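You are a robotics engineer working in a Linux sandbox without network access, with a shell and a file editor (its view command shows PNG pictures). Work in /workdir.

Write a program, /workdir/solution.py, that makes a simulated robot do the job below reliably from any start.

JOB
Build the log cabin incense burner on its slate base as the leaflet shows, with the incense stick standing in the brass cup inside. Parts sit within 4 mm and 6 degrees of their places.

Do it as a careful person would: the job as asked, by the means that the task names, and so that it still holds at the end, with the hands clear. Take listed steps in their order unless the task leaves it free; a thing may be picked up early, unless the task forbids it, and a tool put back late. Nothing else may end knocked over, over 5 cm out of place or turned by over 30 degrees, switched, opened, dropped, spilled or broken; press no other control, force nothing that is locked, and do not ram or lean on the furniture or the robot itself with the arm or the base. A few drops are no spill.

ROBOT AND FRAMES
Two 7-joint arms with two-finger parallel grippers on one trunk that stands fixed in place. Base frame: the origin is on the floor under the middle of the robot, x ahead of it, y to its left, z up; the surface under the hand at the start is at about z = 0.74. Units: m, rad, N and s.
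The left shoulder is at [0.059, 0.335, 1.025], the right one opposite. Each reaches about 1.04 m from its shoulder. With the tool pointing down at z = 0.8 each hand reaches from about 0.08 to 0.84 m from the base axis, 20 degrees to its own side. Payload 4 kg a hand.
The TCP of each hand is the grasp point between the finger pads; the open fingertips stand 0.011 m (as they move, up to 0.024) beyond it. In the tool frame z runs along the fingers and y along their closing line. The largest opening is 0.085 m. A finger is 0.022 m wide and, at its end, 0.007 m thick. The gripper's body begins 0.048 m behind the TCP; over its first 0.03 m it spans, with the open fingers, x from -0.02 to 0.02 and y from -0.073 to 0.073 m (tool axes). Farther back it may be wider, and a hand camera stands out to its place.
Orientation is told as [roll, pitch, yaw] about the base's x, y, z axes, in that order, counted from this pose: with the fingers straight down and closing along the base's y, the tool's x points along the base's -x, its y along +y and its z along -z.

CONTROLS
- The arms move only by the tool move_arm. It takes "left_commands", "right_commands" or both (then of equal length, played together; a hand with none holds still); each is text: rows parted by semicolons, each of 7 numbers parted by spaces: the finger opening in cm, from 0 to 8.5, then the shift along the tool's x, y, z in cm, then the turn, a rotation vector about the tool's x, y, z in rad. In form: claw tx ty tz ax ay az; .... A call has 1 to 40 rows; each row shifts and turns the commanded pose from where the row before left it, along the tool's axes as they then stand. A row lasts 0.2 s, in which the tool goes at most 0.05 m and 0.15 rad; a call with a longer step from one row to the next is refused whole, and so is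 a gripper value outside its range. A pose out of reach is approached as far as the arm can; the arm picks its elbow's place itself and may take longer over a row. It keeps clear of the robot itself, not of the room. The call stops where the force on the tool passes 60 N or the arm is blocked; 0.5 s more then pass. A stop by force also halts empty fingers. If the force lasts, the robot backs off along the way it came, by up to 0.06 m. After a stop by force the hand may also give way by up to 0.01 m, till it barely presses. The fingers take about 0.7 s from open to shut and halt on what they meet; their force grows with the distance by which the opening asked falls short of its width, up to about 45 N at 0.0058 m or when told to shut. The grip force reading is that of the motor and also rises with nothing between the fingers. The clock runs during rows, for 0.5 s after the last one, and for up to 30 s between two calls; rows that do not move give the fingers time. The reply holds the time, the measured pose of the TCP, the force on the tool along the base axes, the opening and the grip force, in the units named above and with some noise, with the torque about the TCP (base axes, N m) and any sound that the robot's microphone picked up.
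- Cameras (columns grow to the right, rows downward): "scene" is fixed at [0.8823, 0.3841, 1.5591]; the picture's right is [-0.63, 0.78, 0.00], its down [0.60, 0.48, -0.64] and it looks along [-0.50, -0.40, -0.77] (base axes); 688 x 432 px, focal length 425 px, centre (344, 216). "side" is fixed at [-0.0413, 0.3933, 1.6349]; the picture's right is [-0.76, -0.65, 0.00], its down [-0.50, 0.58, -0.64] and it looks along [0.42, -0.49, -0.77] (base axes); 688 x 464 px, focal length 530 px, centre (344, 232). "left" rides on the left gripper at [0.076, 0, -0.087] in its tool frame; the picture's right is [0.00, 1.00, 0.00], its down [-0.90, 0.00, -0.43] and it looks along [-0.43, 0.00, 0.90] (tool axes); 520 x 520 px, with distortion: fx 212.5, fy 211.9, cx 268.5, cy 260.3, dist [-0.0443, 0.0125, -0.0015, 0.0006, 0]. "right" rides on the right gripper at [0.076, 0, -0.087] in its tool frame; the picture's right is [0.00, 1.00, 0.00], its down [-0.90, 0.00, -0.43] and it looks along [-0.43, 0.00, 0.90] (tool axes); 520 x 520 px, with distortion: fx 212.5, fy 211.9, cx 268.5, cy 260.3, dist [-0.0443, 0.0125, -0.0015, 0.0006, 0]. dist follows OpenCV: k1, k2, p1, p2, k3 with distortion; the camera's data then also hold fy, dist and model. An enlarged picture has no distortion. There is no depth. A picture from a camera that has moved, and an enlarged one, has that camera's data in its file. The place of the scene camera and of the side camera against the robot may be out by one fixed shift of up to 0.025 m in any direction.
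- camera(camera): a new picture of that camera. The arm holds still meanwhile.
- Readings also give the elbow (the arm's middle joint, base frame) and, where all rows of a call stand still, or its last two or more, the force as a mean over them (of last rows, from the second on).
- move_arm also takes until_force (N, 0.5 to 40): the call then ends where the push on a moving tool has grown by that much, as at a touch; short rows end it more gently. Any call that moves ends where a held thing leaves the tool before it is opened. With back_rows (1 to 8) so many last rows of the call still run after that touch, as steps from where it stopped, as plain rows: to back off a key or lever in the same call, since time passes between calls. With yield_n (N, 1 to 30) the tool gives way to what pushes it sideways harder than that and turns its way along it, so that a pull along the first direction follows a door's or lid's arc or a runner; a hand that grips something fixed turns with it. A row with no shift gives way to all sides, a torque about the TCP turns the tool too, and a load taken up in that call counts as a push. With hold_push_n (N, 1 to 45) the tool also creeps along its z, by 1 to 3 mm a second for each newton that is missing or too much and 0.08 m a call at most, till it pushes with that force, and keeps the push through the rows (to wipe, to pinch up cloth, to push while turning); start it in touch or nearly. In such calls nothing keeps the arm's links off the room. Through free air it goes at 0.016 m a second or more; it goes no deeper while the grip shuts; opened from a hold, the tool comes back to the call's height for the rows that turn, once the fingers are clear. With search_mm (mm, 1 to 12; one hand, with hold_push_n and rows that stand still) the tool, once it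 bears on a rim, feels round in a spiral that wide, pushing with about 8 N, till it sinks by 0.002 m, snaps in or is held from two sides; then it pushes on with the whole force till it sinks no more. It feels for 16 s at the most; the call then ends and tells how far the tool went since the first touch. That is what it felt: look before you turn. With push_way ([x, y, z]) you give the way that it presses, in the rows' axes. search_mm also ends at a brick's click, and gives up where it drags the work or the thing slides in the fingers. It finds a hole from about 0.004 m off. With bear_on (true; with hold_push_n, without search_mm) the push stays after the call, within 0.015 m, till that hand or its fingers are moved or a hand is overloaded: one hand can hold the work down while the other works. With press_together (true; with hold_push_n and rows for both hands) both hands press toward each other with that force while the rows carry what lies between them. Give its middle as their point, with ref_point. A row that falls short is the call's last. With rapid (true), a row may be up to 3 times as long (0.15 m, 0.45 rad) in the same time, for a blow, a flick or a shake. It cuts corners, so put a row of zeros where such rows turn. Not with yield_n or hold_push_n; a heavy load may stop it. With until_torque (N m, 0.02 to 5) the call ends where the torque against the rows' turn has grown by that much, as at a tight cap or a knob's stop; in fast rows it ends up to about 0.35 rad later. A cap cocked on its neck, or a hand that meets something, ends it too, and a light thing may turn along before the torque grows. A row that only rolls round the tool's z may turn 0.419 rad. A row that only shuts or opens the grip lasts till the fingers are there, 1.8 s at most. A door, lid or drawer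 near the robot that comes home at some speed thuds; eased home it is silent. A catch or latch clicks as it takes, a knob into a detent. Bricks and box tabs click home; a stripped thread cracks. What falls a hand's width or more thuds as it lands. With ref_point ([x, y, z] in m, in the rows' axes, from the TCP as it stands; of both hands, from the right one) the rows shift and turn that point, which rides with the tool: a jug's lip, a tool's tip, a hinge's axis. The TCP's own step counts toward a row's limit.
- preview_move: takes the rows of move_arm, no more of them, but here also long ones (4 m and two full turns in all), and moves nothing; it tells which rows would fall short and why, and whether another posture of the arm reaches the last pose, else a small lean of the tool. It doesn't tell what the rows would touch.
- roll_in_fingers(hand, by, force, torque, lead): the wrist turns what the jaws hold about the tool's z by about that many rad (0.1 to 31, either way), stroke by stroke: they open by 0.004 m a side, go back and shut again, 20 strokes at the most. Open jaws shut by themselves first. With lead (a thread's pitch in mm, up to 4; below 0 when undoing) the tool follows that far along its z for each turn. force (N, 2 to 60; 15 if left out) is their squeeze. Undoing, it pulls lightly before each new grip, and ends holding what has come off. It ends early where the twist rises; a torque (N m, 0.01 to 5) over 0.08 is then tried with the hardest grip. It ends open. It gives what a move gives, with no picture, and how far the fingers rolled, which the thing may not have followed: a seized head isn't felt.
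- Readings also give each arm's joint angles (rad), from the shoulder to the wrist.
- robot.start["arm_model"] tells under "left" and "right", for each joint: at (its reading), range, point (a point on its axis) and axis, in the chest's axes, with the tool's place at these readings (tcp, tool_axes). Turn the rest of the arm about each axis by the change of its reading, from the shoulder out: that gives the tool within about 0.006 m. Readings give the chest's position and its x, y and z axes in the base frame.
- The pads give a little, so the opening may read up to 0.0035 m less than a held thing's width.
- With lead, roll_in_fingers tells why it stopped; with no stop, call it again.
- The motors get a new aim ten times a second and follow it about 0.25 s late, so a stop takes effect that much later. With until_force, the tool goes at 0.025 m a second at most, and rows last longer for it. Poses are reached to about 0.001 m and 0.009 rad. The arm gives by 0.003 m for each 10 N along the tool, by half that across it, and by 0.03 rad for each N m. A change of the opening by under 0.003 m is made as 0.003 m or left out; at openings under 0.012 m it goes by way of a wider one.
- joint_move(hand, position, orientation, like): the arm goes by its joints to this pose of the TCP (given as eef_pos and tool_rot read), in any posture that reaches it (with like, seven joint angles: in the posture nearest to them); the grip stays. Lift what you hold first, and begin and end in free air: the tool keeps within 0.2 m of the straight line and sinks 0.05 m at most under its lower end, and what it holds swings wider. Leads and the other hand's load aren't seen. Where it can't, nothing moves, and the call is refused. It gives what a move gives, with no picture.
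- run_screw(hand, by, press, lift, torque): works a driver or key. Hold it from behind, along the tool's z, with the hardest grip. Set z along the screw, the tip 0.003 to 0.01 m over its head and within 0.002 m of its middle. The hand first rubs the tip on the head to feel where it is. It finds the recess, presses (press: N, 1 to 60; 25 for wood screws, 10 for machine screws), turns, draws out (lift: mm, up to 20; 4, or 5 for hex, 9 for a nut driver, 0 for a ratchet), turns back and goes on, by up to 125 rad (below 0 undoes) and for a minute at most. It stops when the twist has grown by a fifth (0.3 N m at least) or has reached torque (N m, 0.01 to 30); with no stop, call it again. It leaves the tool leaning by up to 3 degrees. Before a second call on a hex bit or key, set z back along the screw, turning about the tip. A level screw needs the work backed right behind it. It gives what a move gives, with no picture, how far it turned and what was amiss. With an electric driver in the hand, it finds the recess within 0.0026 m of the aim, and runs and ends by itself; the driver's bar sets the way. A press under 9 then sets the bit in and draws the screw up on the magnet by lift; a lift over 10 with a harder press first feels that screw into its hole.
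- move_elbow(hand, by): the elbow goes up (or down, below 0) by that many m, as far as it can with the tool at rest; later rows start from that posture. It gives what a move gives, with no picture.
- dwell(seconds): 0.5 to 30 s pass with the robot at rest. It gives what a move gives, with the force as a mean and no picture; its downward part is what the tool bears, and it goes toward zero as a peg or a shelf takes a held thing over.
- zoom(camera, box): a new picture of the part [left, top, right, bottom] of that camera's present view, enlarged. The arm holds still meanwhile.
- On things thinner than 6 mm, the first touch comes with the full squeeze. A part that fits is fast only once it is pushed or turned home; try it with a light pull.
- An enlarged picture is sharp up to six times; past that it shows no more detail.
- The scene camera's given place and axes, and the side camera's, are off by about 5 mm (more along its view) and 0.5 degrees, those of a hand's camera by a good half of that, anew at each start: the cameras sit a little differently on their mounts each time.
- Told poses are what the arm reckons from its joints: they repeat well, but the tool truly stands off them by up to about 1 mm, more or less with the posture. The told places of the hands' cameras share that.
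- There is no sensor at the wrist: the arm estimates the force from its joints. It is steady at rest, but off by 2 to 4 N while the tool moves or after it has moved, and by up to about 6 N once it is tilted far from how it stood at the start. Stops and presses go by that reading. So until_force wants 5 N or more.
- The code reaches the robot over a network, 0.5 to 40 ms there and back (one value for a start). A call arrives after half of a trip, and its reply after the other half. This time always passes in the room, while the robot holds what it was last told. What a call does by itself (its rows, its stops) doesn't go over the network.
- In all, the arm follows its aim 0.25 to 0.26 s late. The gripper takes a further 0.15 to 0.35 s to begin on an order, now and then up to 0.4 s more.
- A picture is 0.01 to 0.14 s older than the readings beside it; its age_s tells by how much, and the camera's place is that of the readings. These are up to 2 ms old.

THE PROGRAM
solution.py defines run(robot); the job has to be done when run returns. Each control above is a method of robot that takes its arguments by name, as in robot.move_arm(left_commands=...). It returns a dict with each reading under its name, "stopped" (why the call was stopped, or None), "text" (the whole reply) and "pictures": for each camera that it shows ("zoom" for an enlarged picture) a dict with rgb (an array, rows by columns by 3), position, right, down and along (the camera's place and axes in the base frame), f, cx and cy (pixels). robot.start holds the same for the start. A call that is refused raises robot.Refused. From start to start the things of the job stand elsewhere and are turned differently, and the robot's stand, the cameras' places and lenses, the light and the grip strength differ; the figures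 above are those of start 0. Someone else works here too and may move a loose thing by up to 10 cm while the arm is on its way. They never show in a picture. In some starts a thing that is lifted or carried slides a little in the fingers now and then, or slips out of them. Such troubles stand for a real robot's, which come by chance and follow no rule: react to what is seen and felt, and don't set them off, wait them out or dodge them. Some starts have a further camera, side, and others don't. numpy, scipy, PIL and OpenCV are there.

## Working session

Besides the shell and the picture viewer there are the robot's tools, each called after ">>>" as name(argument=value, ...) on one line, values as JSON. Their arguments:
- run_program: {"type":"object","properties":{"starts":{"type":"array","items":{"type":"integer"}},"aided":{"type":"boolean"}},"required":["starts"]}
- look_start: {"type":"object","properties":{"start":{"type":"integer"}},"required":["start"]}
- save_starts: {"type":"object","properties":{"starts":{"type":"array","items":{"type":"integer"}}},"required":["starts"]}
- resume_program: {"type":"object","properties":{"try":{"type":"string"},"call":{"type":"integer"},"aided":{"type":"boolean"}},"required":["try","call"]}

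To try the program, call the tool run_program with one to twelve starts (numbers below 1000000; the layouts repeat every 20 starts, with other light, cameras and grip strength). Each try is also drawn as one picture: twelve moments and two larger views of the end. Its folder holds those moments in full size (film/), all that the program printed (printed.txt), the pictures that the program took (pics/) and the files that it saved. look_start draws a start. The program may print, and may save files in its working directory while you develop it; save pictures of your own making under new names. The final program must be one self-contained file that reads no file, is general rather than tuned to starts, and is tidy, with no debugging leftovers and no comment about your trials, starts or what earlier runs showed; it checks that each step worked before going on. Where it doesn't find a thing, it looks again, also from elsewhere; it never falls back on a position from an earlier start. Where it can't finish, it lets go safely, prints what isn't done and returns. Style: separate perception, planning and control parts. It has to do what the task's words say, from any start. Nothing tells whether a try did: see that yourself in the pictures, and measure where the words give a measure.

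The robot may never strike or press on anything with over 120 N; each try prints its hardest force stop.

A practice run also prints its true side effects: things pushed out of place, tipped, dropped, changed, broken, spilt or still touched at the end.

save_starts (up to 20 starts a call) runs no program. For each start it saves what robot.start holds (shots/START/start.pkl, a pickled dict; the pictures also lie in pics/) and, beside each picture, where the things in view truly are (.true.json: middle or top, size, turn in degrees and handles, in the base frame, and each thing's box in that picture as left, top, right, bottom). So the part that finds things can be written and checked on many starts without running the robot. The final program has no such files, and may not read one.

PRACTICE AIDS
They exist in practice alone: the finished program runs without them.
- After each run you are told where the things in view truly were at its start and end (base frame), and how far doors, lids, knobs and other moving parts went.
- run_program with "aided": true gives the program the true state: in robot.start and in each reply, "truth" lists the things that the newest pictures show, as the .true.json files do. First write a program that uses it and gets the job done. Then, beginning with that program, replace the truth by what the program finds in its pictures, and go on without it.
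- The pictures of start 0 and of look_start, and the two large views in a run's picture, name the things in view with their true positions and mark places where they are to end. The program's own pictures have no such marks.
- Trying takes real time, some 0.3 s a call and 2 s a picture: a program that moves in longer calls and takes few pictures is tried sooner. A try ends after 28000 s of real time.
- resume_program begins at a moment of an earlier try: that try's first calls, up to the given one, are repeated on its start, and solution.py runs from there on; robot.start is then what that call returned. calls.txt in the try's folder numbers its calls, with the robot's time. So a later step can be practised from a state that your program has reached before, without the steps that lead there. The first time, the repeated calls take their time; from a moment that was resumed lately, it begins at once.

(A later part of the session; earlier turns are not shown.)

```bash
cd /workdir; cat src/66_plan.py; cat x_trace.py
```

```text
# ---------------------------------------------------------------------------
# Planning: where to take a part and where to put it
# ---------------------------------------------------------------------------

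# How steeply the fingers have to point down: when a grip is chosen, and at the least once the part is held.
STEEP_ENOUGH, STEEP_LIMIT = -0.6, -0.5
Pick = collections.namedtuple("Pick", "arm part grip opening cost")
Seat = collections.namedtuple("Seat", "slot place cost")


def pose_costs(arm, poses, steep=STEEP_ENOUGH):
    """How awkward a stack of tool poses is for the arm; those where it came to grief before cost more."""
    raised = poses.copy()
    raised[:, 2, 3] += 0.025
    across = np.maximum(-arm.sign * poses[:, 1, 3] - 0.1, 0)
    cost = np.maximum(arm.reach.strain(poses), arm.reach.strain(raised)) + (across / 0.2) ** 2
    cost += 0.15 * np.abs(arm.reach.posture(poses)[2] - arm.twist)
    for T in arm.setbacks:
        cost += 2 * (np.abs(poses - T) < [0.15, 0.15, 0.15, 0.02]).all((1, 2))
    return np.where(poses[:, 2, 2] < steep, cost, np.inf)


def cheapest(costs, surcharge, tolerance=0.0):
    """The index and total of the option that costs least with its surcharge, which is slow to reckon."""
    best, least = None, np.inf
    for k in np.argsort(costs):
        if costs[k] + tolerance >= least:
            break
        total = costs[k] + surcharge(k, least - costs[k])
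        if total < least:
            best, least = k, total
    return best, least


def plan_pick(scene, arms, parts, grips, onward, tolerance=0.0, least=CLEAR):
    """The easiest way to take one of the parts, or None. `onward(arm, load)` prices what follows."""
    takes = np.array([grip.take for grip in grips])
    options = list(itertools.product(arms, parts, grips))
    costs = []
    for arm, part in itertools.product(arms, parts):
        poses = part.pose @ takes
        leaning = 0 if part.rest == 0 else (1 + poses[:, 2, 2]) * 4
        costs.append(pose_costs(arm, poses) + [grip.cost for grip in grips] + leaning + 0.6 * arm.parked)
    clouds = {id(part): scene.cloud([part]) for part in parts}
    further, openings = {}, {}

    def surcharge(k, budget):
        arm, part, grip = options[k]
        key, shut = (arm, id(grip.load)), grip.load.width + grip.slack
        if further.get(key, 0) >= budget:
            return np.inf
        cost, openings[k] = min((penalty + crowding(part.pose @ grip.take, opening, clouds[id(part)], least), opening)
                                for opening, penalty in ((shut + GRASP_ROOM, 0.0), (shut + RELEASE_ROOM, 0.4)))
        if cost >= budget:
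            return np.inf
        if key not in further:
            further[key] = onward(arm, grip.load)
        return further[key] + cost

    best, cost = cheapest(np.concatenate(costs), surcharge, tolerance)
    return None if best is None else Pick(*options[best], openings[best], cost)


def plan_seat(scene, arm, load, slots, cloud, least=CLEAR):
    """The easiest way to put the load into one of the slots; its cost is infinite if there is none."""
    options = [(slot, slot.place @ S) for slot in slots for S in load.kind.symmetries]
    poses = scene.base @ np.array([place for _, place in options]) @ inverse(load.held)
    best, cost = cheapest(pose_costs(arm, poses),
                          lambda k, _: crowding(poses[k], load.width + RELEASE_ROOM, cloud, least))
    return Seat(*options[best or 0], cost)


def lies(load, rests, drop=0.0, steep=STEEP_LIMIT):
    """The poses in which the load can be let go, the hand staying off the table, from a height of `drop`
    at most; each with its rest's number and a cost, the best first."""
    options = [(number, load.kind.rests[number] @ S) for number in rests for S in load.kind.symmetries]
    poses = pose(TABLE_TOP * UP) @ np.array([lie for _, lie in options]) @ inverse(load.held)
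    heights = np.maximum(2 * MM - lowest(hand_solid(round((load.width + RELEASE_ROOM) / MM)), poses), 0)
    costs = 4 * (1 + poses[:, 2, 2]) + 300 * heights
    return [(options[k][0], shifted(options[k][1], heights[k] * UP), costs[k]) for k in np.argsort(costs)
            if poses[k, 2, 2] < steep and heights[k] <= drop]


def lie_cost(load, rests):
    return min((cost for _, _, cost in lies(load, rests, 0.0, STEEP_ENOUGH)), default=np.inf)


def upright_lies(load):
    return lies(load, [0], 0.002)


def on_table(scene, kind, places, margin):
    """For a stack of poses of a thing: whether it stays this far from the table's edges."""
    corners = places[:, :2, :3] @ kind.hull.points.T + places[:, :2, 3:]
    return (corners.min(2) > scene.table[0] + margin).all(1) & (corners.max(2) < scene.table[1] - margin).all(1)


def plan_landing(scene, arm, load):
    """A find that tells where on the free table to set the load down, upright if that can be; or None."""
    kind, cloud = load.kind, scene.cloud()
    spots = itertools.product(np.arange(0.24, 0.73, 0.03), np.arange(-0.45, 0.46, 0.03), range(0, 360, 30))
    spots = np.array([pose((x, y, TABLE_TOP)) @ about("z", heading) for x, y, heading in spots])
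    rests = range(len(kind.rests))
    for number, lie, _ in upright_lies(load)[:1] + lies(load, rests[1:])[:2] + lies(load, rests, 0.025)[:2]:
        places = spots @ lie
        poses = places @ inverse(load.held)
        costs = (pose_costs(arm, poses, STEEP_LIMIT) + 4 * np.linalg.norm(poses[:, :2, 3] - arm.tool[:2, 3], axis=1)
                 + 6 * np.linalg.norm(poses[:, :2, 3] - [0.45, 0], axis=1))
        if number and kind not in LOGS:
            costs += 2 * np.abs(poses[:, :2, 1] @ arm.tool[:2, 1])

        def surcharge(k, budget):
            gap = room(kind.hull, places[k], cloud, 0.05)
            cost = 60 * (0.05 - gap) if gap > 0.02 else np.inf
            return cost + crowding(poses[k], load.width + GRASP_ROOM, cloud, GRAZING) if cost < budget else np.inf

        best, _ = cheapest(np.where(on_table(scene, kind, places, 0.05), costs, np.inf), surcharge)
        if best is not None:
            return Find(kind, places[best], 1.0, number)
    return None


Push = collections.namedtuple("Push", "arm part start shift")


def plan_push(scene, arms, parts):
    """How to push one of the parts, with shut fingers, to where there is more room round it; or None."""
    pushes, costs = [], []
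    for part, quarter, length in itertools.product(parts, range(4), (0.05, 0.12)):
        cloud, points = scene.cloud([part]), apply(part.pose, part.kind.hull.points)
        middle = apply(part.pose, part.kind.solid.middle)
        axis = min(part.pose[:3, :3].T, key=lambda axis: abs(axis[2]))
        heading = np.arctan2(axis[1], axis[0]) + quarter * np.pi / 2
        way = turn(heading * UP)[:, 0]
        places = np.array([shifted(part.pose, share * length * way) for share in np.linspace(0, 1, 9)])
        gaps = [room(part.kind.solid, place, cloud) for place in places]
        before, after = (np.linalg.norm(cloud[:, :2] - (middle + s * way)[:2], axis=1).min() for s in (0, length))
        if min(gaps) < min(gaps[0], 0) - 2 * MM or not on_table(scene, part.kind, places[-1:], -0.005)[0]:
            continue
        spot = middle - (((middle - points) @ way).max() + 0.021) * way
        spot[2] = max(points[:, 2].min(), TABLE_TOP) + 0.005 + fingertip(0)
        for arm, facing in itertools.product(arms, np.arange(4) * np.pi / 2):
            start = pose(spot, tool_rotation(heading + facing))
            stroke = np.array([shifted(start, share * length * way) for share in np.linspace(0, 1, 7)])
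            pushes.append(Push(arm, part, start, (length + 0.008) * way))
            costs.append(pose_costs(arm, stroke).max() + 100 * (before - min(after, 0.05)) + 5 * length
                         + (np.inf if min(room(hand_solid(0), T, cloud) for T in stroke) < CLEAR else 0))
    best, _ = cheapest(np.array(costs), lambda k, _: crowding(pushes[k].start, 0, scene.cloud()))
    return None if best is None else pushes[best]


MEETINGS = np.array([pose((x, y, TABLE_TOP + z)) @ about("z", heading) for x, y, z, heading in itertools.product(
    (0.38, 0.46, 0.54, 0.62), (0, 0.1, -0.1, 0.2, -0.2), (0.15, 0.2), (0, 25, -25, 50, -50))])
Handover = collections.namedtuple("Handover", "grip pose cost")


def giving_grips(kind):
    return any_grips(kind, 15, PAD_SPOTS[:2])


@functools.cache
def taking_grips(kind):
    """The grips with which the part can be set down upright."""
    grips = [grip._replace(cost=grip.cost + lie_cost(grip.load, [0])) for grip in any_grips(kind, 15, PAD_SPOTS[:1])]
    return [grip for grip in grips if np.isfinite(grip.cost)]


def plan_handover(giver, taker, load, cloud):
    """The grip with which the other hand takes the load over, and the load's pose then; infinite cost if none."""
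    kind, holding, grips = load.kind, inverse(load.held), taking_grips(load.kind)
    takes = np.array([grip.take for grip in grips])
    downs = unit(takes[:, :3, 2] + holding[:3, 2])
    spans = takes[:, :3, 3] - holding[:3, 3] - taker.reach.hand * (takes[:, :3, 2] - holding[:3, 2])
    spans -= downs * (spans * downs).sum(1, keepdims=True)
    possible = (downs @ holding[:3, 2] > -STEEP_ENOUGH) & (np.linalg.norm(spans, axis=1) > 0.28)
    chosen = {}

    def surcharge(k, budget):
        across = taker.sign * unit(spans[k])
        places = MEETINGS @ pose(rotation=np.array([np.cross(downs[k], across), across, -downs[k]]))
        places = places @ pose(-kind.solid.middle)
        costs = pose_costs(giver, places @ holding) + pose_costs(taker, places @ takes[k])
        costs += 10 * (MEETINGS[:, 2, 3] - MEETINGS[0, 2, 3])
        hands = [(holding, load.width + RELEASE_ROOM), (takes[k], grips[k].load.width + GRASP_ROOM)]
        for (tool, opening), (other, gap) in itertools.permutations(hands):
            obstacle = Find(hand_kind(round(gap / MM)), places[0] @ other)
            if costs.min() >= budget or np.isinf(crowding(places[0] @ tool, opening, cloud_of([obstacle]), 6 * MM)):
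                return np.inf
        bodies = [(kind.hull, np.eye(4))] + [(hand_solid(round(opening / MM)), tool) for tool, opening in hands]

        def nearness(j, _):
            gap = min(room(solid, places[j] @ local, cloud, 0.1) for solid, local in bodies)
            return 20 * (0.1 - gap) if gap > 0.03 else np.inf

        best, cost = cheapest(costs, nearness)
        chosen[k] = places[best or 0]
        return cost

    best, cost = cheapest(np.where(possible, [grip.cost for grip in grips], np.inf), surcharge)
    return Handover(grips[best or 0], chosen.get(best), cost)
import traceback
TRACE = open('trace.txt', 'w')
def say(*a): TRACE.write('%6.1f #%d ' % (LOG.now, len(LOG.log) - 1) + ' '.join(str(x) for x in a) + '\n'); TRACE.flush()
def v(a, k=1000, n=1): return '[' + ' '.join('%.*f' % (n, x * k) for x in np.ravel(a)) + ']'
KN = {id(k.solid): k.name for k in (BASE, LEAFLET, *PARTS)}
def fs(f): return 'none' if f is None else '%s %.2f %s r%s%s;' % (f.kind.name, f.score, v(apply(f.pose, f.kind.solid.middle), n=0), f.rest, '' if f.rest == 0 else ' up' + v(f.pose[2, :3], 1, 2))
QUIET = 0
def traced(owner, name, before=None, after=None, quiet=False):
    old = owner[name] if isinstance(owner, dict) else getattr(owner, name)
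    def new(*a, **k):
        global QUIET
        if before: before(*a, **k)
        QUIET += quiet; t = time.process_time()
        try: r = old(*a, **k)
        finally: QUIET -= quiet
        if after: after(r, time.process_time() - t, *a, **k)
        return r
    if isinstance(owner, dict): owner[name] = new
    else: setattr(owner, name, new)
G = globals()
def _fit(f, dt, pictures, shape, guess, others=(), frame=None, doubt=None, reaches=None, eye=None):
    if QUIET or 'step' in sys._getframe(2).f_locals and f.score < 0.8 or reaches == (2,): return
    F = (pose() if frame is None else frame)[:3, :3]; c = shape[0][0].middle
    say('   fit', sys._getframe(2).f_code.co_name[:12], KN.get(id(shape[0][0])), 's%.2f n%.0f' % (f.score, f.seen), 'd', v(F.T @ (apply(f.pose, c) - apply(guess, c))), v(F.T @ turn_vector(f.pose[:3, :3] @ guess[:3, :3].T), 57.3), *(['eye', v(eye.error)] if eye else []))
import sys
traced(G, 'fit_shape', after=_fit)
traced(G, 'search', quiet=True, after=lambda r, dt, *a, **k: say('search %.0fs' % dt, *map(fs, r)))
traced(G, 'search_stray', quiet=True, after=lambda r, dt, p, kind, *a: say('   stray %.0fs' % dt, kind.name, '->', fs(r[0] if r else None)))
def _unmoved(r, dt, p, find, others): r or say('   MOVED', fs(find))
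traced(G, 'unmoved', quiet=True, after=_unmoved)
def nearest(kind, T):
    c = apply(T, kind.solid.middle); ts = [t for t in LOG.truth or [] if t['name'].split()[-1] == kind.name.split()[-1]]
    t = min(ts, key=lambda t: np.linalg.norm(np.array(t['centre']) - c), default=None)
    return t and '%s %s y%s t%s' % (t['name'].split()[0], v(t['centre'], n=0), t.get('yaw'), t.get('tilt'))
traced(Lookout, 'inspect', after=lambda r, dt, s, g, *a: say('INSPECT %.0fs' % dt, r, fs(LAST[0]), 'TRUE', nearest(g.kind, LAST[0].pose)))
LAST = [None]
traced(Builder, 'hand_over', before=lambda s, g: say('HANDOVER from', g.side), after=lambda r, dt, s, g: say('handed to', r.side, v(r.tool[:3, 3], n=0), v(r.tool[:3, 2], 1, 2)))
traced(G, 'explain', quiet=True, after=lambda r, dt, *a: (LAST.__setitem__(0, r), QUIET or say('   explain', fs(r))))

traced(G, 'plan_pick', after=lambda p, dt, sc, arms, parts, grips, on, **k: say('PICK %.0fs' % dt, *((p.arm.side, fs(p.part), 'of %d' % len(grips), 'z', v((p.part.pose @ p.grip.take)[:3, 2], 1, 2), 'open %.0f cost %.1f' % (p.opening * 1000, p.cost)) if p else ['none', len(grips)])))
traced(G, 'plan_landing', after=lambda r, dt, *a: say('LANDING %.0fs' % dt, fs(r)))
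def truths(spot): return ['%s %s y%s t%s' % (t['name'].split()[0] + t['name'].split()[-1], v(t['centre'], n=0), t.get('yaw'), t.get('tilt')) for t in LOG.truth or [] if np.hypot(*(np.array(t['centre'][:2]) - spot)) < 0.25 and (t.get('tilt') or t['name'] == WATCH)]
WATCH = None
traced(Lookout, 'review', before=lambda s, spot, least: say('REVIEW', v(spot, n=0), least), after=lambda r, dt, s, spot, least: say('reviewed %.0fs' % dt, 'built', len(s.scene.built), 'missing', [k.name for k in s.scene.missing()], *[fs(f) for f in s.scene.loose if f.rest != 0]))
def _move(ok, dt, self, path, *a, **k):
    if not ok or 'until_force' in k or distance(self.tool, path[-1]) > 0.004:
        say('  move', self.side, ok, (self.stopped or '')[:90], 'left', v(path[-1][:3, 3] - self.tool[:3, 3]), '%.1fdeg' % np.degrees(angle(self.tool, path[-1])), 'F', v(self.force, 1), 'gap %.1f sq %.0f' % (self.gap * 1000, self.squeeze))
traced(Arm, 'move', after=_move)
GRASPED = [0, 0]
def _grasp(r, dt, self, load): GRASPED[:] = LOG.now, GRASPED[1] + 1; say('  grasp #%d gap %.1f sq %.0f' % (GRASPED[1], self.gap * 1000, self.squeeze))
traced(Arm, 'grasp', after=_grasp)
def _trouble(self, what, spot):
    last = LOG.log[-1][2]
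    say('TROUBLE', what, v(spot, n=0), '%.1fs after grasp' % (LOG.now - GRASPED[0]), [l[:70] for l in last.get('text', '').split('\n') if 'stop' in l or 'sound' in l or 'hear' in l])
traced(Trouble, '__init__', before=_trouble)
_main = main
def main(robot):
    try: _main(robot)
    except Exception: say(traceback.format_exc()); print(traceback.format_exc()[-400:])
traced(G, 'plan_push', after=lambda p, dt, *a: say('PUSH', p and (p.arm.side, fs(p.part), v(p.shift, n=0))))

traced(Arm, 'read', after=lambda r, dt, s, reply: vars(s).update(squeeze=reply[s.side + '_grasp_force'], force=np.array(reply[s.side + '_ft_force'])))

traced(Arm, 'unwind', before=lambda s: say('UNWIND', s.side, v(LOG.log[-1][2].get(s.side + '_joint angles', [0]), 1, 2)), after=lambda r, dt, s: say('unwound', LOG.log[-1][0], v(LOG.log[-1][2].get(s.side + '_joint angles', [0]), 1, 2), LOG.log[-1][2].get('stopped')))
```

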